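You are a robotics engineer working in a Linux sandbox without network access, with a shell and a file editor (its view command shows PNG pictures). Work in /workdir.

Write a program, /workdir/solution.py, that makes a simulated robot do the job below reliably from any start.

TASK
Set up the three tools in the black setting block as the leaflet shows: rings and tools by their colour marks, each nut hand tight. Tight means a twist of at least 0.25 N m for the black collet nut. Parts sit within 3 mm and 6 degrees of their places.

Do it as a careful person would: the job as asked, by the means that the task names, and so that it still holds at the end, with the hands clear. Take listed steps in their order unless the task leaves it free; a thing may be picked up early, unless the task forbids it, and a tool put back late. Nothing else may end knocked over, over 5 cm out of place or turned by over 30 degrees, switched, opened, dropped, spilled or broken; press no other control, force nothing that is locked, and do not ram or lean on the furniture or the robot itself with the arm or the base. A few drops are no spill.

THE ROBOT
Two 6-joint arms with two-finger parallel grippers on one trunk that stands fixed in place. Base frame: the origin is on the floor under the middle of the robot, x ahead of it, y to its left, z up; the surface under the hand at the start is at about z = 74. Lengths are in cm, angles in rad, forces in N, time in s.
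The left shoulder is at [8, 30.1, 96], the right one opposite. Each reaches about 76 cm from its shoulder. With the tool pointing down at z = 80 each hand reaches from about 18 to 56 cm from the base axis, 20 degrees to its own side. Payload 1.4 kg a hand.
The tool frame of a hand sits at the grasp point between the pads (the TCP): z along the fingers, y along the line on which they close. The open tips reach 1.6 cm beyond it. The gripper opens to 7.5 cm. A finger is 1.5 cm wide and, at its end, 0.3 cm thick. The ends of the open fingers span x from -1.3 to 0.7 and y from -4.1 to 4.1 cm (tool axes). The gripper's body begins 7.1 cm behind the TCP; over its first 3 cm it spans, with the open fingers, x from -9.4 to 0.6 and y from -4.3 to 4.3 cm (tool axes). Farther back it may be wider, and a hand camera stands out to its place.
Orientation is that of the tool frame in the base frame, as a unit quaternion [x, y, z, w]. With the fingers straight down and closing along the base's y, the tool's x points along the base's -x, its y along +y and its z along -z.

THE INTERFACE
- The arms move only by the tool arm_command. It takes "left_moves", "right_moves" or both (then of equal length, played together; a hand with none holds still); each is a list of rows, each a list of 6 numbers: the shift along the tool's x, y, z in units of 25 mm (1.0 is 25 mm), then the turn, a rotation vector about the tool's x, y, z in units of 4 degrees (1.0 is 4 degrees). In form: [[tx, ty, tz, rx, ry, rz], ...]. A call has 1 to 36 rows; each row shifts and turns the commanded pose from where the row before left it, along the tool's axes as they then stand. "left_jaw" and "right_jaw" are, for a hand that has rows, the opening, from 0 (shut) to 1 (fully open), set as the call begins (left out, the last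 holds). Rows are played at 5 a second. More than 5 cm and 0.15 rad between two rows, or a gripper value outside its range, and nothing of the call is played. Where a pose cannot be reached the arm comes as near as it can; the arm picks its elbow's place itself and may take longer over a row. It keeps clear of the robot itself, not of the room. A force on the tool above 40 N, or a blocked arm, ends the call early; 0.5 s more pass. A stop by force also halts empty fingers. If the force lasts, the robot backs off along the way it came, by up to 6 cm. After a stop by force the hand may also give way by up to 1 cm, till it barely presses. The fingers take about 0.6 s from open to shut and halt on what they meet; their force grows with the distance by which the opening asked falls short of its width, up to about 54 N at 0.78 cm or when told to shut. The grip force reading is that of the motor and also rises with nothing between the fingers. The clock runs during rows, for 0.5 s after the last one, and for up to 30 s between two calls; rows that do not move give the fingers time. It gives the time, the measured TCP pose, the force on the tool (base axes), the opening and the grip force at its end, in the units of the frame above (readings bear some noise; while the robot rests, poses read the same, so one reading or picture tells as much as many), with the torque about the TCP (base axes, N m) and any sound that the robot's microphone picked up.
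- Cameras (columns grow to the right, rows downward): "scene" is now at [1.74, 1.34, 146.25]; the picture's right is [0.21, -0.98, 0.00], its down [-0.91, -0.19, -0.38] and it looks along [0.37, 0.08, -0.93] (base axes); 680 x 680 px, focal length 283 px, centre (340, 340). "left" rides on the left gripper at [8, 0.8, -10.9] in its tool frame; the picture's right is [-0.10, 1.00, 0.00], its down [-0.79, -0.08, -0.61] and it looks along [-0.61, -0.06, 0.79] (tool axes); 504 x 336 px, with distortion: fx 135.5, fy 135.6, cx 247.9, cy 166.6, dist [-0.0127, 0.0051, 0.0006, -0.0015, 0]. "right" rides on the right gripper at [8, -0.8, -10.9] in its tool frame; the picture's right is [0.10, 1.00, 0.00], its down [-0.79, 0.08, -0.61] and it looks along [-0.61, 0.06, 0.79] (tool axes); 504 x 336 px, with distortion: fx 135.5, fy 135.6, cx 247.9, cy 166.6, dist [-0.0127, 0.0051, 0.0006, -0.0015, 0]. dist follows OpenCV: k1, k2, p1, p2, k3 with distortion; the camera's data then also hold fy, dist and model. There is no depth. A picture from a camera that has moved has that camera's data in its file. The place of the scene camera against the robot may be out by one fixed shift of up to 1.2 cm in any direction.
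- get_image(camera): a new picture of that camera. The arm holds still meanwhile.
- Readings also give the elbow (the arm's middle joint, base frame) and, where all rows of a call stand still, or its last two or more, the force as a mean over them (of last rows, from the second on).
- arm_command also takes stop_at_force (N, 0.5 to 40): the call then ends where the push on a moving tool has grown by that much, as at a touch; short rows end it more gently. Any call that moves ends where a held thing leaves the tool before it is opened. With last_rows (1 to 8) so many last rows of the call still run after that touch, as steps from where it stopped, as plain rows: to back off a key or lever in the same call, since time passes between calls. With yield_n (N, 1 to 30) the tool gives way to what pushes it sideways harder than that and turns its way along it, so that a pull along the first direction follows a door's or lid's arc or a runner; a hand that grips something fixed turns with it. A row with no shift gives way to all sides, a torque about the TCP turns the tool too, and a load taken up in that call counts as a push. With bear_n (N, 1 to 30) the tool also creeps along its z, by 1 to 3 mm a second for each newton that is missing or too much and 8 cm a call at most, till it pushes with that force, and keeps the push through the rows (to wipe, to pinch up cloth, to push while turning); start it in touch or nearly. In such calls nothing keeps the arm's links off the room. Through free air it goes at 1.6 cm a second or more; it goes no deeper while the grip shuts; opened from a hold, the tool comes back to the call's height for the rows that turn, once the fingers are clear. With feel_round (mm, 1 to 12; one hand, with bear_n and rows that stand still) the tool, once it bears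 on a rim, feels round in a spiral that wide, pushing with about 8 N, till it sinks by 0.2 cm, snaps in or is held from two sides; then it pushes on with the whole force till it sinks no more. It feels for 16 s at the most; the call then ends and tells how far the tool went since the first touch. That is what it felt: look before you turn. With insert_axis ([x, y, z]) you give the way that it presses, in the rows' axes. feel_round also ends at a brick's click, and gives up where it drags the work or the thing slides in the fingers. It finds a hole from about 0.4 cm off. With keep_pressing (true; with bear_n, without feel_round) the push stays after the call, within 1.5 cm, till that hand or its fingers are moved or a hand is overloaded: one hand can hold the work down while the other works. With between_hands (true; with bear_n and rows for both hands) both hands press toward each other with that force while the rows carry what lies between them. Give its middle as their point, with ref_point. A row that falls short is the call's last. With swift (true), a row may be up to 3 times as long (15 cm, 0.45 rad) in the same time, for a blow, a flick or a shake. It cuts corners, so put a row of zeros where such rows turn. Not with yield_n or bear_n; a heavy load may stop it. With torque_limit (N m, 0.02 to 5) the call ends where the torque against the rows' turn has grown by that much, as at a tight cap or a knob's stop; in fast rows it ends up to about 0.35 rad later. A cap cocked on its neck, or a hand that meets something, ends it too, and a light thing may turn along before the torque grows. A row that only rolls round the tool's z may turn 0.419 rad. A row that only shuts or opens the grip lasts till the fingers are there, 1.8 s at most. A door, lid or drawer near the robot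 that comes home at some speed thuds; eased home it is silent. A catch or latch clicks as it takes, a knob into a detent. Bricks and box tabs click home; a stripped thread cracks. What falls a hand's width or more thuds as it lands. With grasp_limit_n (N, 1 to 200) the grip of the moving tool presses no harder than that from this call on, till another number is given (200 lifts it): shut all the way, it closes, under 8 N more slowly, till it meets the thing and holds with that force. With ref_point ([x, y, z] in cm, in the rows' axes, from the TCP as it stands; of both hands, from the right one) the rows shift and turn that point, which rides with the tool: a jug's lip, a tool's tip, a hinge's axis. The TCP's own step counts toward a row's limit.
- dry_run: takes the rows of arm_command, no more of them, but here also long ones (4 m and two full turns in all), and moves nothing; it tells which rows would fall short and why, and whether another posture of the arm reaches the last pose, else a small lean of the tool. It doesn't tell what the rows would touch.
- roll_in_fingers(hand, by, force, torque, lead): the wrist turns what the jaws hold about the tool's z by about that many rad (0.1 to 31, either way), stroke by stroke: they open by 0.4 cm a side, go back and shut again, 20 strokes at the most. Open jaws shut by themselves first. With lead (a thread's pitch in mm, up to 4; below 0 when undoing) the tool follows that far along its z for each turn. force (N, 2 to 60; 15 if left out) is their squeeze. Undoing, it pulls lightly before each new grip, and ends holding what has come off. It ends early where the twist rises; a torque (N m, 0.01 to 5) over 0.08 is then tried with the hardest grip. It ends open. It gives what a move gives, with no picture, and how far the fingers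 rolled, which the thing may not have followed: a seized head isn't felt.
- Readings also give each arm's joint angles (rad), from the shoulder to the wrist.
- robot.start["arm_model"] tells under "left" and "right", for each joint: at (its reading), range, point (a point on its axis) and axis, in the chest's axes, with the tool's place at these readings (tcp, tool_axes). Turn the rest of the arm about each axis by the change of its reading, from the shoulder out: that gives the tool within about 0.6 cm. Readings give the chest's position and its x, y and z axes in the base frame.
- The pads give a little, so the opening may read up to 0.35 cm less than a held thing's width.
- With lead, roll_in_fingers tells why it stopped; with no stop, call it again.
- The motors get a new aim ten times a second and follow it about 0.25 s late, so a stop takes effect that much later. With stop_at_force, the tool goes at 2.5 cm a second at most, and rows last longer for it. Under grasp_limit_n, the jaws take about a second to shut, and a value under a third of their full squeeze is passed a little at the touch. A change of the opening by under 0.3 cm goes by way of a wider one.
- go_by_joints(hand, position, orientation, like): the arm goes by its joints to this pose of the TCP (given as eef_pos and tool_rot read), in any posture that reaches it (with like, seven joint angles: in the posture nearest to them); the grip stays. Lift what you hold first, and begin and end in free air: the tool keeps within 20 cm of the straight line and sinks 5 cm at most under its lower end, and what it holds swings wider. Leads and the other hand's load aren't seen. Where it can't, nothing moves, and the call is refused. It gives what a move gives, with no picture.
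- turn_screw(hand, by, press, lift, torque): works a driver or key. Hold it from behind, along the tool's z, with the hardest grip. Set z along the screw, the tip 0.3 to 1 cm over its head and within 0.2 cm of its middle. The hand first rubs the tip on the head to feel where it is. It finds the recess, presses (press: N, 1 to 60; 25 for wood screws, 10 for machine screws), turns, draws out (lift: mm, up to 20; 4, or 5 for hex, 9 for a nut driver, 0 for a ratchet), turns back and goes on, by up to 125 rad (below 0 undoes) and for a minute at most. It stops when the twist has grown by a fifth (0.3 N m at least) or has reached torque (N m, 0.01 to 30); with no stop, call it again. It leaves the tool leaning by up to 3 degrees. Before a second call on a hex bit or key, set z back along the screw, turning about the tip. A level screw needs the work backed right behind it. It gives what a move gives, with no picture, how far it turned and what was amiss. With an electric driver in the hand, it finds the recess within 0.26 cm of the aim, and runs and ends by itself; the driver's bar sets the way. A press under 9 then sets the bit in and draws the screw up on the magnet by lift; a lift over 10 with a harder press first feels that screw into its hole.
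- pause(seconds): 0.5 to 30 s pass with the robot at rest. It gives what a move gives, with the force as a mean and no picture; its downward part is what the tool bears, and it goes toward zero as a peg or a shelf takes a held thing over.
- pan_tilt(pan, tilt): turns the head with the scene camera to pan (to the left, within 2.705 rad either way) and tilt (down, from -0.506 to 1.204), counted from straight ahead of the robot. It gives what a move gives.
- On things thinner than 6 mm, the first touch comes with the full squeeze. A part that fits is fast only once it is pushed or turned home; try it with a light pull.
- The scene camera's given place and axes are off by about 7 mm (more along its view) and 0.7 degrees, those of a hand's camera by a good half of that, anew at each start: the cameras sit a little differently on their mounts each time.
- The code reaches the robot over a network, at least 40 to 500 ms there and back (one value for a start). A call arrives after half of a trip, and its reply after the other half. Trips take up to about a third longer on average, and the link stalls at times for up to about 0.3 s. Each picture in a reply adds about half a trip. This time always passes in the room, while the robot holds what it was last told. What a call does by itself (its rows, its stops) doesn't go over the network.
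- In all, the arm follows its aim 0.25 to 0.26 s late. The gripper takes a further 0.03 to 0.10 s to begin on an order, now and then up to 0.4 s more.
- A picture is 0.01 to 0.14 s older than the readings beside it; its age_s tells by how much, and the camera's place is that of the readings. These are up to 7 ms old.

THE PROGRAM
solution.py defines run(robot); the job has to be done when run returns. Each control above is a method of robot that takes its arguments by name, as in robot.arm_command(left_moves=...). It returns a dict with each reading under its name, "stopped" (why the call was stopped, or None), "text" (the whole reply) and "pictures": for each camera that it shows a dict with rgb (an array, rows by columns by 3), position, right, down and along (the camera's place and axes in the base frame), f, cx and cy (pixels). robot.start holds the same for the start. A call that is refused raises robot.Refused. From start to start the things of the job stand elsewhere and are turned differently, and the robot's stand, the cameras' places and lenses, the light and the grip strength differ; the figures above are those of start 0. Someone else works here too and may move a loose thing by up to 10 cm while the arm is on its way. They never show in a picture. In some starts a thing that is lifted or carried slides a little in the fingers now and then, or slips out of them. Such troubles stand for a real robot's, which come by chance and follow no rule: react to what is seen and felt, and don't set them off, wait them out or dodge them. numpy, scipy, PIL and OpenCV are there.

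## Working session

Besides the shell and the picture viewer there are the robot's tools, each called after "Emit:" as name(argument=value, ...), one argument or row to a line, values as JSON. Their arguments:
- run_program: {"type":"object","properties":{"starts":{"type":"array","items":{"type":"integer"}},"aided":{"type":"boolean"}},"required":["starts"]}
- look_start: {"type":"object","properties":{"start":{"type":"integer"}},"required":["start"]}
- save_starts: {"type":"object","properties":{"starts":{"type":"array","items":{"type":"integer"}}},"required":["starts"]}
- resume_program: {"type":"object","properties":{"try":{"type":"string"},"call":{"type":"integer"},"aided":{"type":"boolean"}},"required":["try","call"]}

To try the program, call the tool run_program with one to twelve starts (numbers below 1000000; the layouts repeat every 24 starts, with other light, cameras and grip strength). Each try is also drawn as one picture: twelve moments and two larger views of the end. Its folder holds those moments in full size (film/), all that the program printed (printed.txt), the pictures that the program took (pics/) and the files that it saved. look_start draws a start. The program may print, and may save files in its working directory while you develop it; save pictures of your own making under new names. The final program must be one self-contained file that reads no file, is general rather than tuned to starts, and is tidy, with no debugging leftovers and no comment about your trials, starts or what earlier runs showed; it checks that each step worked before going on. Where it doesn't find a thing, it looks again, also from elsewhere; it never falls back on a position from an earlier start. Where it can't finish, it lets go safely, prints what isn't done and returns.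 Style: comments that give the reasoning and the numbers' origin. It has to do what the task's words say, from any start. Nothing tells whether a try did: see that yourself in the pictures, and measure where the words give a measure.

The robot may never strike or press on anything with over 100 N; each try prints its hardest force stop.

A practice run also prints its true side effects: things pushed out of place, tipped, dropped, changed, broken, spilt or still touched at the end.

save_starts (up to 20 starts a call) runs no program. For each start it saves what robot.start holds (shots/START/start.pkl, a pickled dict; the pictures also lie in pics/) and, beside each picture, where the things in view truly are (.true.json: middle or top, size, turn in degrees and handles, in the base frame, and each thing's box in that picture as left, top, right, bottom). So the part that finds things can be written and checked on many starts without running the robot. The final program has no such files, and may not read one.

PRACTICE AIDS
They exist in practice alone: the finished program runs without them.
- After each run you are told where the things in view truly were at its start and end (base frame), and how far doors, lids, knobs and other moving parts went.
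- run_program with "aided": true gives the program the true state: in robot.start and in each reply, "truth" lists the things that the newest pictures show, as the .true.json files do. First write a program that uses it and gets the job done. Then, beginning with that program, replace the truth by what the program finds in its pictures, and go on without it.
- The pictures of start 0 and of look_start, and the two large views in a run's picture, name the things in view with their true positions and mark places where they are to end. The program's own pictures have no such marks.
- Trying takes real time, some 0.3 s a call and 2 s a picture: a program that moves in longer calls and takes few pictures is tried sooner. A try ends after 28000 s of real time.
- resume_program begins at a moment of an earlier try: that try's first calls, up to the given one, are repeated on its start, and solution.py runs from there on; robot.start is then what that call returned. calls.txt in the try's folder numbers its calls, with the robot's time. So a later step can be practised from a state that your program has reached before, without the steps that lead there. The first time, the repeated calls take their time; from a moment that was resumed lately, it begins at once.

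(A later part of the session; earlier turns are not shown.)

Emit:
run_program(
  starts=[292,293,296,297,298,299],
)

```text
start 292: the program ran to its end; ended at 1268 s after 498 calls; force stops 0; side effects: none; picture: runs/041_start292/film.png
truly, at the start (base frame, cm): bare collet chuck middle [41.2, 22.7, 78.9], turned 8.0 degrees; red marker ring middle [32.3, 19.1, 74.7], turned -178.0 degrees; spring collet middle [42.2, -32.3, 75.7], turned 82.0 degrees; twist drill middle [53.0, -21.2, 80.2], turned -1.0 degrees; bare collet chuck middle [56.5, 18.1, 78.9], turned -157.0 degrees; yellow marker ring middle [41.6, 6.0, 74.7], turned 172.0 degrees; spring collet middle [61.2, -26.9, 75.7], turned 133.0 degrees; countersink middle [67.0, -20.8, 78.3], turned -164.0 degrees; bare collet chuck middle [47.8, 31.4, 78.9], turned -147.0 degrees; green marker ring middle [33.7, 32.1, 74.7], turned 54.0 degrees; spring collet middle [32.6, -5.4, 75.7], turned 74.0 degrees; edge finder middle [53.1, -15.7, 80.1], turned -1.0 degrees; black collet nut middle [39.0, -4.1, 75.2], turned -116.0 degrees; black collet nut middle [38.4, -11.7, 75.2], turned -42.0 degrees; black collet nut middle [36.2, -20.1, 75.2], turned 165.0 degrees; collet stand middle [45.9, -19.1, 74.8], turned -90.0 degrees
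truly, at the end (base frame, cm): bare collet chuck middle [49.4, -1.1, 79.9], turned -90.0 degrees; red marker ring middle [49.4, 18.9, 81.5], turned -169.0 degrees; twist drill middle [49.4, 18.9, 88.1], turned 38.0 degrees; bare collet chuck middle [49.4, 18.9, 79.9], turned -90.0 degrees; yellow marker ring middle [49.4, 8.9, 81.5], turned 143.0 degrees; countersink middle [49.4, 8.8, 86.7], turned -145.0 degrees; bare collet chuck middle [49.4, 8.9, 79.9], turned -90.0 degrees; green marker ring middle [49.4, -1.0, 81.5], turned 104.0 degrees; edge finder middle [49.4, -1.1, 88.0], turned 38.0 degrees; black collet nut middle [49.4, 18.9, 85.1], turned -113.0 degrees; black collet nut middle [49.4, 8.9, 85.1], turned -30.0 degrees; black collet nut middle [49.4, -1.1, 85.1], turned 164.0 degrees; aluminium gripper finger middle [33.9, 62.9, 77.1], turned -90.0 degrees; aluminium gripper finger middle [33.9, 55.9, 77.1], turned -90.0 degrees; blue gripper cover middle [44.9, 61.9, 75.6], turned -90.0 degrees; white box right front ear middle [33.8, -65.2, 74.1], turned to -0.0 degrees (shut 90.0, open 0.0)
truly, parts that move: white box right front ear turns from 90 (shut) to 0 (open) degrees: -0 at the start, -0 to -0 on the way, -0 at the end
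All three tools are set up.

start 293: the program ran to its end; ended at 1471 s after 652 calls; force stops 0; side effects: none; picture: runs/041_start293/film.png
truly, at the start (base frame, cm): bare collet chuck middle [55.5, 40.3, 78.9], turned 40.0 degrees; red marker ring middle [45.3, 24.9, 74.7], turned 39.0 degrees; spring collet middle [54.1, -28.9, 75.7], turned 60.0 degrees; twist drill middle [64.3, -27.2, 80.2], turned 0.0 degrees; bare collet chuck middle [35.7, 20.2, 78.9], turned -176.0 degrees; yellow marker ring middle [45.7, 7.2, 74.7], turned 37.0 degrees; spring collet middle [44.5, -16.1, 75.7], turned -130.0 degrees; countersink middle [61.0, 7.4, 78.3], turned 158.0 degrees; bare collet chuck middle [56.1, 27.5, 78.9], turned -115.0 degrees; green marker ring middle [41.5, 36.4, 74.7], turned 2.0 degrees; spring collet middle [43.7, -36.5, 75.7], turned -160.0 degrees; edge finder middle [64.3, -21.7, 80.1], turned 0.0 degrees; black collet nut middle [36.4, 2.8, 75.2], turned -102.0 degrees; black collet nut middle [44.9, -0.6, 75.2], turned -180.0 degrees; black collet nut middle [40.8, -25.9, 75.2], turned -125.0 degrees; square flange middle [42.9, -45.1, 74.8], turned -95.0 degrees
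truly, at the end (base frame, cm): bare collet chuck middle [54.4, 13.9, 79.9], turned 90.0 degrees; red marker ring middle [54.4, 13.9, 81.5], turned 31.0 degrees; twist drill middle [54.4, 13.8, 88.1], turned 29.0 degrees; bare collet chuck middle [54.4, -6.1, 79.9], turned 90.0 degrees; yellow marker ring middle [54.4, 3.8, 81.5], turned 28.0 degrees; countersink middle [54.4, 3.8, 86.7], turned 145.0 degrees; bare collet chuck middle [54.4, 3.9, 79.9], turned -90.0 degrees; green marker ring middle [54.4, -6.1, 81.5], turned -100.0 degrees; edge finder middle [54.4, -6.0, 88.0], turned 30.0 degrees; black collet nut middle [54.4, 13.9, 85.1], turned -100.0 degrees; black collet nut middle [54.4, 3.9, 85.1], turned 170.0 degrees; black collet nut middle [54.4, -6.1, 85.1], turned -106.0 degrees; aluminium gripper finger middle [38.9, 57.9, 77.1], turned -90.0 degrees; aluminium gripper finger middle [38.9, 50.9, 77.1], turned -90.0 degrees; toothed steel jaw middle [38.9, 69.0, 76.2], turned -90.0 degrees; brass bush middle [38.9, -54.1, 75.0], turned -90.0 degrees
Looking again: stopped in row 6 (left hand): the held thing left the tool; the commanded pose is now the measured one
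All three tools are set up.

start 296: the program ran to its end; ended at 1337 s after 509 calls; force stops 0; side effects: none; picture: runs/041_start296/film.png
truly, at the start (base frame, cm): bare collet chuck middle [66.2, 23.0, 78.9], turned 58.0 degrees; red marker ring middle [49.5, 8.6, 74.7], turned -23.0 degrees; spring collet middle [50.9, -36.8, 75.7], turned -6.0 degrees; twist drill middle [57.4, -44.3, 80.2], turned -8.0 degrees; bare collet chuck middle [34.8, -13.0, 78.9], turned -15.0 degrees; yellow marker ring middle [37.5, -0.5, 74.7], turned 2.0 degrees; spring collet middle [40.4, -39.7, 75.7], turned 19.0 degrees; countersink middle [48.8, -53.6, 78.3], turned -171.0 degrees; bare collet chuck middle [57.5, 33.1, 78.9], turned -170.0 degrees; green marker ring middle [40.4, 19.5, 74.7], turned -92.0 degrees; spring collet middle [51.7, -44.2, 75.7], turned -169.0 degrees; edge finder middle [58.2, -38.8, 80.1], turned -8.0 degrees; black collet nut middle [42.1, -25.4, 75.2], turned -16.0 degrees; black collet nut middle [34.0, -21.8, 75.2], turned 28.0 degrees; black collet nut middle [31.4, -44.5, 75.2], turned -155.0 degrees; aluminium gripper finger middle [33.9, 42.9, 77.1], turned -90.0 degrees
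truly, at the end (base frame, cm): bare collet chuck middle [49.4, -1.1, 79.9], turned 89.0 degrees; red marker ring middle [49.4, -1.1, 81.5], turned 16.0 degrees; twist drill middle [49.4, -1.1, 88.1], turned 32.0 degrees; bare collet chuck middle [49.4, -21.1, 79.9], turned -90.0 degrees; yellow marker ring middle [49.3, -11.1, 81.5], turned -20.0 degrees; countersink middle [49.3, -11.1, 86.7], turned -121.0 degrees; bare collet chuck middle [49.4, -11.1, 79.9], turned 90.0 degrees; green marker ring middle [49.4, -21.1, 81.5], turned -133.0 degrees; edge finder middle [49.4, -21.0, 88.0], turned 12.0 degrees; black collet nut middle [49.4, -11.1, 85.1], turned -25.0 degrees; black collet nut middle [49.4, -1.1, 85.1], turned 29.0 degrees; black collet nut middle [49.4, -21.1, 85.1], turned -136.0 degrees; toothed steel jaw middle [33.9, 65.0, 76.2], turned -90.0 degrees; square flange middle [37.9, -60.1, 74.8], turned -95.0 degrees; toothed steel jaw middle [33.9, 54.0, 76.2], turned -90.0 degrees; slot nut middle [47.4, -60.1, 75.0], turned -82.0 degrees
All three tools are set up.

start 297: the program ran to its end; ended at 1228 s after 549 calls; force stops 0; side effects: none; picture: runs/041_start297/film.png
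truly, at the start (base frame, cm): bare collet chuck middle [55.3, 18.4, 78.9], turned -155.0 degrees; red marker ring middle [37.0, 9.6, 74.7], turned 8.0 degrees; spring collet middle [70.5, -44.3, 75.7], turned 81.0 degrees; twist drill middle [57.6, -49.7, 80.2], turned -8.0 degrees; bare collet chuck middle [35.9, -13.8, 78.9], turned -130.0 degrees; yellow marker ring middle [37.0, -5.0, 74.7], turned 95.0 degrees; spring collet middle [45.2, -25.8, 75.7], turned -145.0 degrees; countersink middle [61.6, -15.0, 78.3], turned -88.0 degrees; bare collet chuck middle [58.2, 9.0, 78.9], turned -103.0 degrees; green marker ring middle [45.5, 8.6, 74.7], turned 138.0 degrees; spring collet middle [37.1, -48.1, 75.7], turned -31.0 degrees; edge finder middle [58.3, -44.2, 80.1], turned -8.0 degrees; black collet nut middle [38.4, -27.9, 75.2], turned 142.0 degrees; black collet nut middle [36.1, -39.1, 75.2], turned -50.0 degrees; black collet nut middle [43.4, -40.4, 75.2], turned 156.0 degrees; aluminium gripper finger middle [38.9, 37.9, 77.1], turned -90.0 degrees
truly, at the end (base frame, cm): bare collet chuck middle [54.4, -6.1, 79.9], turned -90.0 degrees; red marker ring middle [54.4, -6.1, 81.5], turned -13.0 degrees; spring collet middle [54.4, -6.1, 84.1], turned 126.0 degrees; twist drill middle [54.4, -6.1, 88.1], turned 44.0 degrees; bare collet chuck middle [54.4, -16.1, 79.9], turned -91.0 degrees; yellow marker ring middle [54.4, -16.1, 81.5], turned 73.0 degrees; spring collet middle [54.4, -16.1, 84.1], turned -139.0 degrees; countersink middle [54.4, -16.1, 86.7], turned -87.0 degrees; bare collet chuck middle [54.4, -26.1, 79.9], turned -90.0 degrees; green marker ring middle [54.3, -26.0, 81.5], turned 111.0 degrees; edge finder middle [54.3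, -26.1, 88.0], turned 23.0 degrees; black collet nut middle [54.4, -16.1, 85.1], turned 179.0 degrees; black collet nut middle [54.4, -26.1, 85.1], turned -47.0 degrees; black collet nut middle [54.4, -6.1, 85.1], turned 175.0 degrees; toothed steel jaw middle [38.9, 60.0, 76.2], turned -90.0 degrees; square flange middle [42.9, -65.1, 74.8], turned -95.0 degrees
All three tools are set up.

start 298: the program ran to its end; ended at 1193 s after 506 calls; force stops 0; side effects: none; picture: runs/041_start298/film.png
truly, at the start (base frame, cm): bare collet chuck middle [57.7, 14.3, 78.9], turned -62.0 degrees; red marker ring middle [40.3, 17.9, 74.7], turned -166.0 degrees; spring collet middle [43.8, -41.3, 75.7], turned -39.0 degrees; twist drill middle [57.7, -34.5, 80.2], turned 18.0 degrees; bare collet chuck middle [60.5, 35.4, 78.9], turned 73.0 degrees; yellow marker ring middle [38.7, 1.1, 74.7], turned -111.0 degrees; spring collet middle [29.9, -4.5, 75.7], turned 115.0 degrees; countersink middle [59.5, 1.5, 78.3], turned 169.0 degrees; bare collet chuck middle [36.9, 37.4, 78.9], turned -60.0 degrees; green marker ring middle [52.5, 29.0, 74.7], turned -83.0 degrees; spring collet middle [42.1, -16.8, 75.7], turned 176.0 degrees; edge finder middle [56.0, -29.2, 80.1], turned 18.0 degrees; black collet nut middle [37.7, -8.4, 75.2], turned 1.0 degrees; black collet nut middle [33.3, -17.4, 75.2], turned -136.0 degrees; black collet nut middle [33.6, -34.8, 75.2], turned 3.0 degrees; collet stand middle [45.9, -29.1, 74.8], turned -90.0 degrees
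truly, at the end (base frame, cm): bare collet chuck middle [49.4, -11.1, 79.9], turned -90.0 degrees; red marker ring middle [49.4, 8.9, 81.5], turned -177.0 degrees; twist drill middle [49.4, 8.9, 88.1], turned 69.0 degrees; bare collet chuck middle [49.4, -1.1, 79.9], turned 90.0 degrees; yellow marker ring middle [49.4, -1.2, 81.5], turned -109.0 degrees; countersink middle [49.4, -1.1, 86.7], turned 140.0 degrees; bare collet chuck middle [49.4, 8.9, 79.9], turned -90.0 degrees; green marker ring middle [49.3, -11.1, 81.5], turned -121.0 degrees; edge finder middle [49.3, -11.1, 88.0], turned 50.0 degrees; black collet nut middle [49.4, -1.1, 85.1], turned -17.0 degrees; black collet nut middle [49.4, 8.9, 85.1], turned -125.0 degrees; black collet nut middle [49.4, -11.1, 85.1], turned 106.0 degrees; aluminium gripper finger middle [33.9, 52.9, 77.1], turned -90.0 degrees; toothed steel jaw middle [33.9, 64.0, 76.2], turned -90.0 degrees; brass bush middle [33.9, -59.1, 75.0], turned -90.0 degrees; spacer middle [42.9, -59.1, 74.8], turned -90.0 degrees
All three tools are set up.

start 299: the program ran to its end; ended at 1500 s after 544 calls; force stops 0; side effects: none; picture: runs/041_start299/film.png
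truly, at the start (base frame, cm): bare collet chuck middle [57.7, 7.2, 78.9], turned -102.0 degrees; red marker ring middle [34.2, 14.9, 74.7], turned 77.0 degrees; spring collet middle [57.7, -50.1, 75.7], turned -122.0 degrees; twist drill middle [56.7, -29.9, 80.2], turned -11.0 degrees; bare collet chuck middle [44.0, 25.1, 78.9], turned 50.0 degrees; yellow marker ring middle [47.3, 13.8, 74.7], turned -158.0 degrees; spring collet middle [27.8, -18.9, 75.7], turned -54.0 degrees; countersink middle [40.3, -12.4, 78.3], turned -16.0 degrees; bare collet chuck middle [62.7, 20.9, 78.9], turned 42.0 degrees; green marker ring middle [32.2, 26.7, 74.7], turned 9.0 degrees; spring collet middle [39.0, -27.0, 75.7], turned 91.0 degrees; edge finder middle [57.8, -24.5, 80.1], turned -11.0 degrees; black collet nut middle [38.8, -18.8, 75.2], turned -152.0 degrees; black collet nut middle [33.8, -26.6, 75.2], turned 91.0 degrees; black collet nut middle [33.1, -43.6, 75.2], turned -103.0 degrees; aluminium gripper finger middle [33.9, 40.9, 77.1], turned -90.0 degrees
truly, at the end (base frame, cm): bare collet chuck middle [49.4, -16.1, 79.9], turned -90.0 degrees; red marker ring middle [49.4, 3.9, 81.5], turned 69.0 degrees; twist drill middle [49.4, 4.0, 88.1], turned 28.0 degrees; bare collet chuck middle [49.4, 3.9, 79.9], turned 90.0 degrees; yellow marker ring middle [49.4, -6.1, 81.5], turned -120.0 degrees; countersink middle [49.3, -6.1, 86.7], turned -7.0 degrees; bare collet chuck middle [49.4, -6.1, 79.9], turned 90.0 degrees; green marker ring middle [49.3, -16.1, 81.5], turned -33.0 degrees; edge finder middle [49.3, -16.1, 88.0], turned -1.0 degrees; black collet nut middle [49.4, 3.9, 85.1], turned 158.0 degrees; black collet nut middle [49.4, -16.1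, 85.1], turned 90.0 degrees; black collet nut middle [49.4, -6.1, 85.1], turned -13.0 degrees; toothed steel jaw middle [33.9, 59.0, 76.2], turned -90.0 degrees; spacer middle [42.9, -64.1, 74.8], turned -90.0 degrees; brass bush middle [33.9, -64.1, 75.0], turned -90.0 degrees; square flange middle [37.9, -55.1, 74.8], turned -95.0 degrees
Looking again: the collet chuck isn't where it was seen
All three tools are set up.
```

View /workdir/runs/041_start293/film.png

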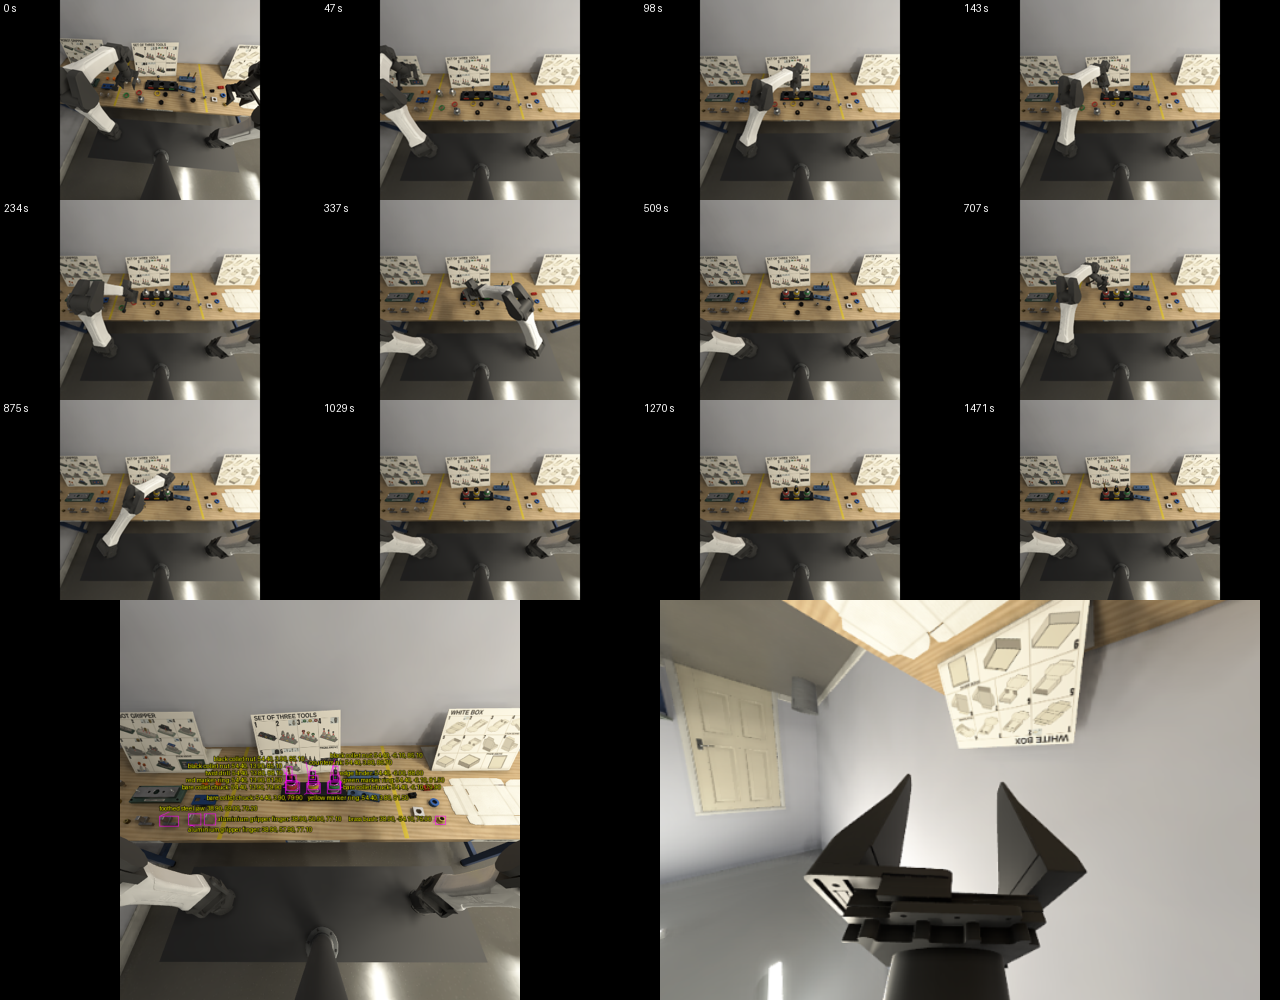

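```bash
cd /workdir && ls runs/041_start293 runs/041_start293/film | head -40; cat runs/041_start293/printed.txt; grep -n "left the tool" runs/041_start293/calls.txt | head
```

```text
runs/041_start293:
calls.txt
film
film.png
pics
printed.txt
solution.py

runs/041_start293/film:
00_0s.png
01_47s.png
02_98s.png
03_143s.png
04_234s.png
05_337s.png
06_509s.png
07_707s.png
08_875s.png
09_1029s.png
10_1270s.png
11_1471s.png
Looking again: stopped in row 6 (left hand): the held thing left the tool; the commanded pose is now the measured one
All three tools are set up.
```

```bash
cd /workdir && head -c 1500 runs/041_start293/calls.txt; echo; wc -l runs/041_start293/calls.txt; grep -n -i "stop" runs/041_start293/calls.txt | head -20; ls runs/041_start293/pics | wc -l
```

```text
1 4.2 s arm_command
2 4.3 s get_image
3 4.7 s get_image
4 6.2 s pan_tilt
5 6.3 s get_image
6 11.5 s arm_command
7 11.6 s get_image
8 12.1 s get_image
9 15.4 s arm_command
10 15.5 s get_image
11 16.0 s get_image
12 19.5 s arm_command
13 19.6 s get_image
14 20.1 s get_image
15 23.0 s arm_command
16 23.1 s get_image
17 23.6 s get_image
18 26.9 s arm_command
19 27.0 s get_image
20 27.5 s get_image
21 30.8 s arm_command
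22 30.9 s get_image
23 31.1 s get_image
24 46.6 s arm_command
25 51.9 s arm_command
26 54.0 s arm_command
27 54.1 s get_image
28 56.2 s arm_command
29 58.2 s arm_command
30 60.3 s arm_command
31 62.3 s arm_command
32 65.3 s arm_command
33 67.5 s arm_command
34 71.5 s arm_command
35 73.5 s arm_command
36 73.6 s get_image
37 76.7 s arm_command
38 77.9 s arm_command
39 79.3 s arm_command
40 81.1 s arm_command
41 85.4 s arm_command
42 87.4 s arm_command
43 87.5 s get_image
44 90.1 s arm_command
45 92.3 s arm_command
46 94.5 s arm_command
47 98.2 s arm_command
48 100.3 s arm_command
49 100.4 s get_image
50 102.3 s arm_command
51 104.3 s arm_command
52 106.3 s arm_command
53 108.4 s arm_command
54 110.0 s arm_command
55 111.8 s arm_command
56 113.0 s arm_command
57 114.5 s arm_command
58 115.7 s arm_command
59 117.5 s arm_command
60 117.6 s get_image
61 123.3 s arm_command
62 125.4 s arm_command
63 125.5 s get_image
64 127.8 s arm_command
65 129.8 s arm_command
66 131.8 s arm_command
67 134.3 s arm_command
68 136.5 s arm_command
69 141.2 s arm_command
70 143.2 s arm_comm
652 runs/041_start293/calls.txt
186
```

Emit:
run_program(
  starts=[288,291,294,301,302,304],
)

```text
start 288: the program ran to its end; ended at 1465 s after 594 calls; force stops 0; side effects: none; picture: runs/042_start288/film.png
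truly, at the start (base frame, cm): bare collet chuck middle [42.0, 32.3, 78.9], turned -50.0 degrees; red marker ring middle [31.3, 35.5, 74.7], turned -123.0 degrees; spring collet middle [36.8, -23.3, 75.7], turned 47.0 degrees; twist drill middle [55.4, -18.7, 80.2], turned 14.0 degrees; bare collet chuck middle [51.8, 51.2, 78.9], turned 7.0 degrees; yellow marker ring middle [31.7, 27.6, 74.7], turned 179.0 degrees; spring collet middle [38.1, 13.9, 75.7], turned -164.0 degrees; countersink middle [35.5, 21.4, 78.3], turned 43.0 degrees; bare collet chuck middle [40.9, 57.2, 78.9], turned -52.0 degrees; green marker ring middle [50.8, 38.6, 74.7], turned 73.0 degrees; spring collet middle [67.2, -23.4, 75.7], turned -154.0 degrees; edge finder middle [54.1, -13.4, 80.1], turned 14.0 degrees; black collet nut middle [33.1, 5.4, 75.2], turned -90.0 degrees; black collet nut middle [28.8, -1.7, 75.2], turned -47.0 degrees; black collet nut middle [37.1, -8.1, 75.2], turned 96.0 degrees; collet stand middle [45.9, -9.1, 74.8], turned -90.0 degrees
truly, at the end (base frame, cm): bare collet chuck middle [49.4, 18.9, 79.9], turned -90.0 degrees; red marker ring middle [49.5, 28.9, 81.5], turned 176.0 degrees; twist drill middle [49.4, 28.9, 88.1], turned 76.0 degrees; bare collet chuck middle [49.4, 8.9, 79.9], turned -91.0 degrees; yellow marker ring middle [49.3, 18.9, 81.5], turned 162.0 degrees; countersink middle [49.4, 18.9, 86.7], turned 83.0 degrees; bare collet chuck middle [49.4, 28.9, 79.9], turned -91.0 degrees; green marker ring middle [49.4, 8.9, 81.5], turned -26.0 degrees; edge finder middle [49.4, 8.9, 88.0], turned 32.0 degrees; black collet nut middle [49.4, 8.9, 85.1], turned -101.0 degrees; black collet nut middle [49.4, 18.9, 85.1], turned -22.0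 degrees; black collet nut middle [49.4, 28.9, 85.1], turned 126.0 degrees; aluminium gripper finger middle [33.9, 65.9, 77.1], turned -90.0 degrees; aluminium gripper finger middle [33.9, 72.9, 77.1], turned -90.0 degrees; blue gripper cover middle [44.9, 71.9, 75.6], turned -90.0 degrees; white box right side middle [33.8, -65.9, 74.1], turned to 0.0 degrees (shut 90.0, open 0.0)
truly, parts that move: white box inner wall turns from 90 (shut) to 0 (open) degrees: 0 at the start, 0 to 0 on the way, 0 at the end; white box wall top turns from 90 (shut) to 0 (open) degrees: -0 at the start, -0 to -0 on the way, -0 at the end; white box right front ear turns from 90 (shut) to 0 (open) degrees: -0 at the start, -0 to -0 on the way, -0 at the end; white box left front ear turns from 90 (shut) to 0 (open) degrees: -0 at the start, -0 to -0 on the way, -0 at the end; white box right side turns from 90 (shut) to 0 (open) degrees: 0 at the start, 0 to 0 on the way, 0 at the end
Looking again: the collet chuck isn't where it was seen
All three tools are set up.

start 291: the program ran to its end; ended at 1202 s after 533 calls; force stops 0; side effects: none; picture: runs/042_start291/film.png
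truly, at the start (base frame, cm): bare collet chuck middle [46.1, 25.1, 78.9], turned -158.0 degrees; red marker ring middle [49.3, 15.4, 74.7], turned -140.0 degrees; spring collet middle [40.9, -35.3, 75.7], turned 145.0 degrees; twist drill middle [63.4, -40.4, 80.2], turned 8.0 degrees; bare collet chuck middle [57.6, 27.6, 78.9], turned -137.0 degrees; yellow marker ring middle [39.8, 3.1, 74.7], turned 66.0 degrees; spring collet middle [56.2, -34.0, 75.7], turned -93.0 degrees; countersink middle [49.1, -49.5, 78.3], turned 107.0 degrees; bare collet chuck middle [43.7, -13.4, 78.9], turned 166.0 degrees; green marker ring middle [35.8, 22.3, 74.7], turned 131.0 degrees; spring collet middle [62.8, -22.1, 75.7], turned 143.0 degrees; edge finder middle [62.6, -35.0, 80.1], turned 8.0 degrees; black collet nut middle [35.3, -8.6, 75.2], turned 53.0 degrees; black collet nut middle [34.0, -19.7, 75.2], turned 19.0 degrees; black collet nut middle [41.2, -25.7, 75.2], turned -120.0 degrees; aluminium gripper finger middle [38.9, 40.9, 77.1], turned -90.0 degrees
truly, at the end (base frame, cm): bare collet chuck middle [54.4, -6.1, 79.9], turned 90.0 degrees; red marker ring middle [54.4, 3.9, 81.5], turned -151.0 degrees; twist drill middle [54.4, 3.9, 88.1], turned 48.0 degrees; bare collet chuck middle [54.4, 3.9, 79.9], turned -91.0 degrees; yellow marker ring middle [54.4, -6.0, 81.5], turned 43.0 degrees; countersink middle [54.4, -6.0, 86.7], turned 157.0 degrees; bare collet chuck middle [54.4, -16.1, 79.9], turned 90.0 degrees; green marker ring middle [54.4, -16.2, 81.5], turned 81.0 degrees; edge finder middle [54.4, -16.1, 88.0], turned 38.0 degrees; black collet nut middle [54.4, -6.1, 85.1], turned 30.0 degrees; black collet nut middle [54.4, 3.9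, 85.1], turned 28.0 degrees; black collet nut middle [54.4, -16.1, 85.1], turned -129.0 degrees; toothed steel jaw middle [38.9, 59.0, 76.2], turned -90.0 degrees; brass bush middle [38.9, -64.1, 75.0], turned -90.0 degrees; toothed steel jaw middle [38.9, 70.0, 76.2], turned -90.0 degrees; aluminium gripper finger middle [38.9, 47.9, 77.1], turned -90.0 degrees
All three tools are set up.

start 294: the program ran to its end; ended at 1266 s after 572 calls; force stops 0; side effects: none; picture: runs/042_start294/film.png
truly, at the start (base frame, cm): bare collet chuck middle [35.7, 23.3, 78.9], turned 113.0 degrees; red marker ring middle [38.4, 34.0, 74.7], turned 17.0 degrees; spring collet middle [40.3, 11.8, 75.7], turned 161.0 degrees; twist drill middle [62.5, -16.6, 80.2], turned -3.0 degrees; bare collet chuck middle [64.7, 51.0, 78.9], turned 75.0 degrees; yellow marker ring middle [46.1, 22.6, 74.7], turned -20.0 degrees; spring collet middle [30.8, -16.7, 75.7], turned -33.0 degrees; countersink middle [35.8, -22.1, 78.3], turned 152.0 degrees; bare collet chuck middle [52.2, 33.5, 78.9], turned 105.0 degrees; green marker ring middle [40.8, 45.0, 74.7], turned -12.0 degrees; spring collet middle [33.4, 3.7, 75.7], turned -25.0 degrees; edge finder middle [62.8, -11.1, 80.1], turned -3.0 degrees; black collet nut middle [41.0, -1.3, 75.2], turned 42.0 degrees; black collet nut middle [41.8, -11.5, 75.2], turned 175.0 degrees; black collet nut middle [43.1, -24.1, 75.2], turned 61.0 degrees; brass bush middle [38.9, -44.1, 75.0], turned -90.0 degrees
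truly, at the end (base frame, cm): bare collet chuck middle [54.4, 13.9, 79.9], turned 90.0 degrees; red marker ring middle [54.3, 23.9, 81.5], turned -5.0 degrees; twist drill middle [54.4, 24.0, 88.1], turned 47.0 degrees; bare collet chuck middle [54.4, 23.9, 79.9], turned 90.0 degrees; yellow marker ring middle [54.4, 13.8, 81.5], turned -40.0 degrees; countersink middle [54.4, 13.9, 86.7], turned -167.0 degrees; bare collet chuck middle [54.4, 3.9, 79.9], turned 89.0 degrees; green marker ring middle [54.4, 3.9, 81.5], turned -60.0 degrees; edge finder middle [54.5, 3.9, 88.0], turned 16.0 degrees; black collet nut middle [54.4, 23.9, 85.1], turned 52.0 degrees; black collet nut middle [54.4, 13.9, 85.1], turned -176.0 degrees; black collet nut middle [54.4, 3.9, 85.1], turned 1.0 degrees; aluminium gripper finger middle [38.9, 60.9, 77.1], turned -90.0 degrees; aluminium gripper finger middle [38.9, 67.9, 77.1], turned -90.0 degrees; white box right front ear middle [38.8, -60.2, 74.1], turned to -0.0 degrees (shut 90.0, open 0.0); white box right side middle [38.8, -70.9, 74.1], turned to 0.0 degrees (shut 90.0, open 0.0)
truly, parts that move: white box right front ear turns from 90 (shut) to 0 (open) degrees: -0 at the start, -0 to -0 on the way, -0 at the end; white box inner wall turns from 90 (shut) to 0 (open) degrees: 0 at the start, 0 to 0 on the way, 0 at the end; white box right side turns from 90 (shut) to 0 (open) degrees: 0 at the start, 0 to 0 on the way, 0 at the end
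Looking again: the spring collet isn't where it was seen
All three tools are set up.

start 301: the program ran to its end; ended at 1448 s after 583 calls; force stops 1, the hardest at 40 N; side effects: none; picture: runs/042_start301/film.png
truly, at the start (base frame, cm): bare collet chuck middle [32.9, 39.0, 78.9], turned -43.0 degrees; red marker ring middle [33.2, 21.8, 74.7], turned -9.0 degrees; spring collet middle [39.6, -1.8, 75.7], turned -62.0 degrees; twist drill middle [53.0, -32.6, 80.2], turned 3.0 degrees; bare collet chuck middle [56.5, 16.5, 78.9], turned 171.0 degrees; yellow marker ring middle [41.5, 11.9, 74.7], turned 61.0 degrees; spring collet middle [40.7, 3.0, 75.7], turned 92.0 degrees; countersink middle [28.9, -28.6, 78.3], turned -171.0 degrees; bare collet chuck middle [50.0, 27.0, 78.9], turned -14.0 degrees; green marker ring middle [48.0, 36.2, 74.7], turned -97.0 degrees; spring collet middle [33.0, -13.1, 75.7], turned 170.0 degrees; edge finder middle [52.7, -27.1, 80.1], turned 3.0 degrees; black collet nut middle [41.1, -10.0, 75.2], turned -134.0 degrees; black collet nut middle [27.0, -13.6, 75.2], turned 52.0 degrees; black collet nut middle [34.6, -29.5, 75.2], turned 68.0 degrees; square flange middle [37.9, -45.1, 74.8], turned -95.0 degrees
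truly, at the end (base frame, cm): bare collet chuck middle [49.4, 13.9, 79.9], turned -91.0 degrees; red marker ring middle [49.4, 13.9, 81.5], turned -10.0 degrees; twist drill middle [49.4, 13.9, 88.1], turned 53.0 degrees; bare collet chuck middle [49.4, 3.9, 79.9], turned 90.0 degrees; yellow marker ring middle [49.4, 4.0, 81.5], turned 32.0 degrees; countersink middle [49.5, 4.0, 86.7], turned -120.0 degrees; bare collet chuck middle [49.4, -6.1, 79.9], turned -91.0 degrees; green marker ring middle [49.4, -6.2, 81.5], turned -146.0 degrees; edge finder middle [49.5, -6.1, 88.0], turned 13.0 degrees; black collet nut middle [49.4, 3.9, 85.1], turned 151.0 degrees; black collet nut middle [49.4, 13.9, 85.1], turned 86.0 degrees; black collet nut middle [49.4, -6.1, 85.1], turned -33.0 degrees; aluminium gripper finger middle [33.9, 57.9, 77.1], turned -90.0 degrees; blue gripper cover middle [44.9, 56.9, 75.6], turned -90.0 degrees; aluminium gripper finger middle [33.9, 50.9, 77.1], turned -90.0 degrees; toothed steel jaw middle [33.9, 69.0, 76.2], turned -90.0 degrees
truly, parts that move: white box inner wall turns from 90 (shut) to 0 (open) degrees: 0 at the start, 0 to 0 on the way, 0 at the end
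Looking again: stopped in row 3 (right hand): the force on the tool passed its limit at 40 N (the readings are from after the stop); the commanded pose is now the measured one
All three tools are set up.

start 302: the program ran to its end; ended at 1332 s after 550 calls; force stops 0; side effects: none; picture: runs/042_start302/film.png
truly, at the start (base frame, cm): bare collet chuck middle [54.4, 24.2, 78.9], turned 125.0 degrees; red marker ring middle [36.1, 13.5, 74.7], turned 141.0 degrees; spring collet middle [44.3, 10.5, 75.7], turned -39.0 degrees; twist drill middle [62.4, -36.6, 80.2], turned -6.0 degrees; bare collet chuck middle [57.2, 36.0, 78.9], turned -20.0 degrees; yellow marker ring middle [37.9, 1.4, 74.7], turned -58.0 degrees; spring collet middle [48.3, -42.5, 75.7], turned 3.0 degrees; countersink middle [40.6, -19.2, 78.3], turned -27.0 degrees; bare collet chuck middle [43.8, 27.4, 78.9], turned 23.0 degrees; green marker ring middle [35.0, 28.5, 74.7], turned 79.0 degrees; spring collet middle [34.2, -22.0, 75.7], turned -50.0 degrees; edge finder middle [63.0, -31.1, 80.1], turned -6.0 degrees; black collet nut middle [45.2, -12.5, 75.2], turned -74.0 degrees; black collet nut middle [37.1, -6.7, 75.2], turned 123.0 degrees; black collet nut middle [36.8, -34.8, 75.2], turned -102.0 degrees; collet stand middle [50.9, -29.1, 74.8], turned -90.0 degrees
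truly, at the end (base frame, cm): bare collet chuck middle [54.4, -1.1, 79.9], turned 89.0 degrees; red marker ring middle [54.4, 9.0, 81.5], turned 128.0 degrees; twist drill middle [54.3, 9.0, 88.1], turned 43.0 degrees; bare collet chuck middle [54.4, 8.9, 79.9], turned -91.0 degrees; yellow marker ring middle [54.4, -1.1, 81.5], turned -69.0 degrees; countersink middle [54.4, -1.1, 86.7], turned 3.0 degrees; bare collet chuck middle [54.4, -11.1, 79.9], turned -91.0 degrees; green marker ring middle [54.4, -11.1, 81.5], turned 29.0 degrees; edge finder middle [54.4, -11.1, 88.0], turned 23.0 degrees; black collet nut middle [54.4, -1.1, 85.1], turned -80.0 degrees; black collet nut middle [54.4, 8.9, 85.1], turned 128.0 degrees; black collet nut middle [54.4, -11.1, 85.1], turned -32.0 degrees; aluminium gripper finger middle [38.9, 52.9, 77.1], turned -90.0 degrees; toothed steel jaw middle [38.9, 64.0, 76.2], turned -90.0 degrees; brass bush middle [38.9, -59.1, 75.0], turned -90.0 degrees; aluminium gripper finger middle [38.9, 45.9, 77.1], turned -90.0 degrees
All three tools are set up.

start 304: the program ran to its end; ended at 1354 s after 579 calls; force stops 0; side effects: none; picture: runs/042_start304/film.png
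truly, at the start (base frame, cm): bare collet chuck middle [40.5, -13.1, 78.9], turned -87.0 degrees; red marker ring middle [38.1, 12.1, 74.7], turned -65.0 degrees; spring collet middle [44.8, 6.8, 75.7], turned -100.0 degrees; twist drill middle [60.7, -38.6, 80.2], turned -8.0 degrees; bare collet chuck middle [62.6, 33.6, 78.9], turned -78.0 degrees; yellow marker ring middle [42.0, -2.9, 74.7], turned 143.0 degrees; spring collet middle [40.8, -32.1, 75.7], turned 97.0 degrees; countersink middle [41.2, -44.9, 78.3], turned 124.0 degrees; bare collet chuck middle [61.5, 1.7, 78.9], turned -132.0 degrees; green marker ring middle [49.8, 20.1, 74.7], turned 74.0 degrees; spring collet middle [32.2, -33.1, 75.7], turned -116.0 degrees; edge finder middle [61.5, -33.1, 80.1], turned -8.0 degrees; black collet nut middle [40.8, -26.3, 75.2], turned -84.0 degrees; black collet nut middle [33.8, -26.9, 75.2], turned -42.0 degrees; black collet nut middle [33.4, -41.4, 75.2], turned -75.0 degrees; aluminium gripper finger middle [38.9, 40.9, 77.1], turned -90.0 degrees
truly, at the end (base frame, cm): bare collet chuck middle [54.4, -16.1, 79.9], turned -90.0 degrees; red marker ring middle [54.4, 3.9, 81.5], turned -85.0 degrees; twist drill middle [54.3, 3.9, 88.1], turned 43.0 degrees; bare collet chuck middle [54.4, -6.1, 79.9], turned -91.0 degrees; yellow marker ring middle [54.4, -6.1, 81.5], turned 132.0 degrees; countersink middle [54.4, -6.1, 86.7], turned 174.0 degrees; bare collet chuck middle [54.4, 3.9, 79.9], turned -90.0 degrees; green marker ring middle [54.3, -16.1, 81.5], turned 51.0 degrees; edge finder middle [54.4, -16.1, 88.0], turned 32.0 degrees; black collet nut middle [54.4, -16.1, 85.1], turned -161.0 degrees; black collet nut middle [54.4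, 3.9, 85.1], turned -35.0 degrees; black collet nut middle [54.4, -6.1, 85.1], turned -124.0 degrees; brass bush middle [38.9, -64.1, 75.0], turned -90.0 degrees; toothed steel jaw middle [38.9, 59.0, 76.2], turned -90.0 degrees; square flange middle [42.9, -55.1, 74.8], turned -95.0 degrees; spacer middle [47.9, -64.1, 74.8], turned -90.0 degrees
Looking again: the collet chuck isn't where it was seen
Looking again: stopped in row 6 (right hand): the held thing left the tool; the commanded pose is now the measured one
All three tools are set up.
```

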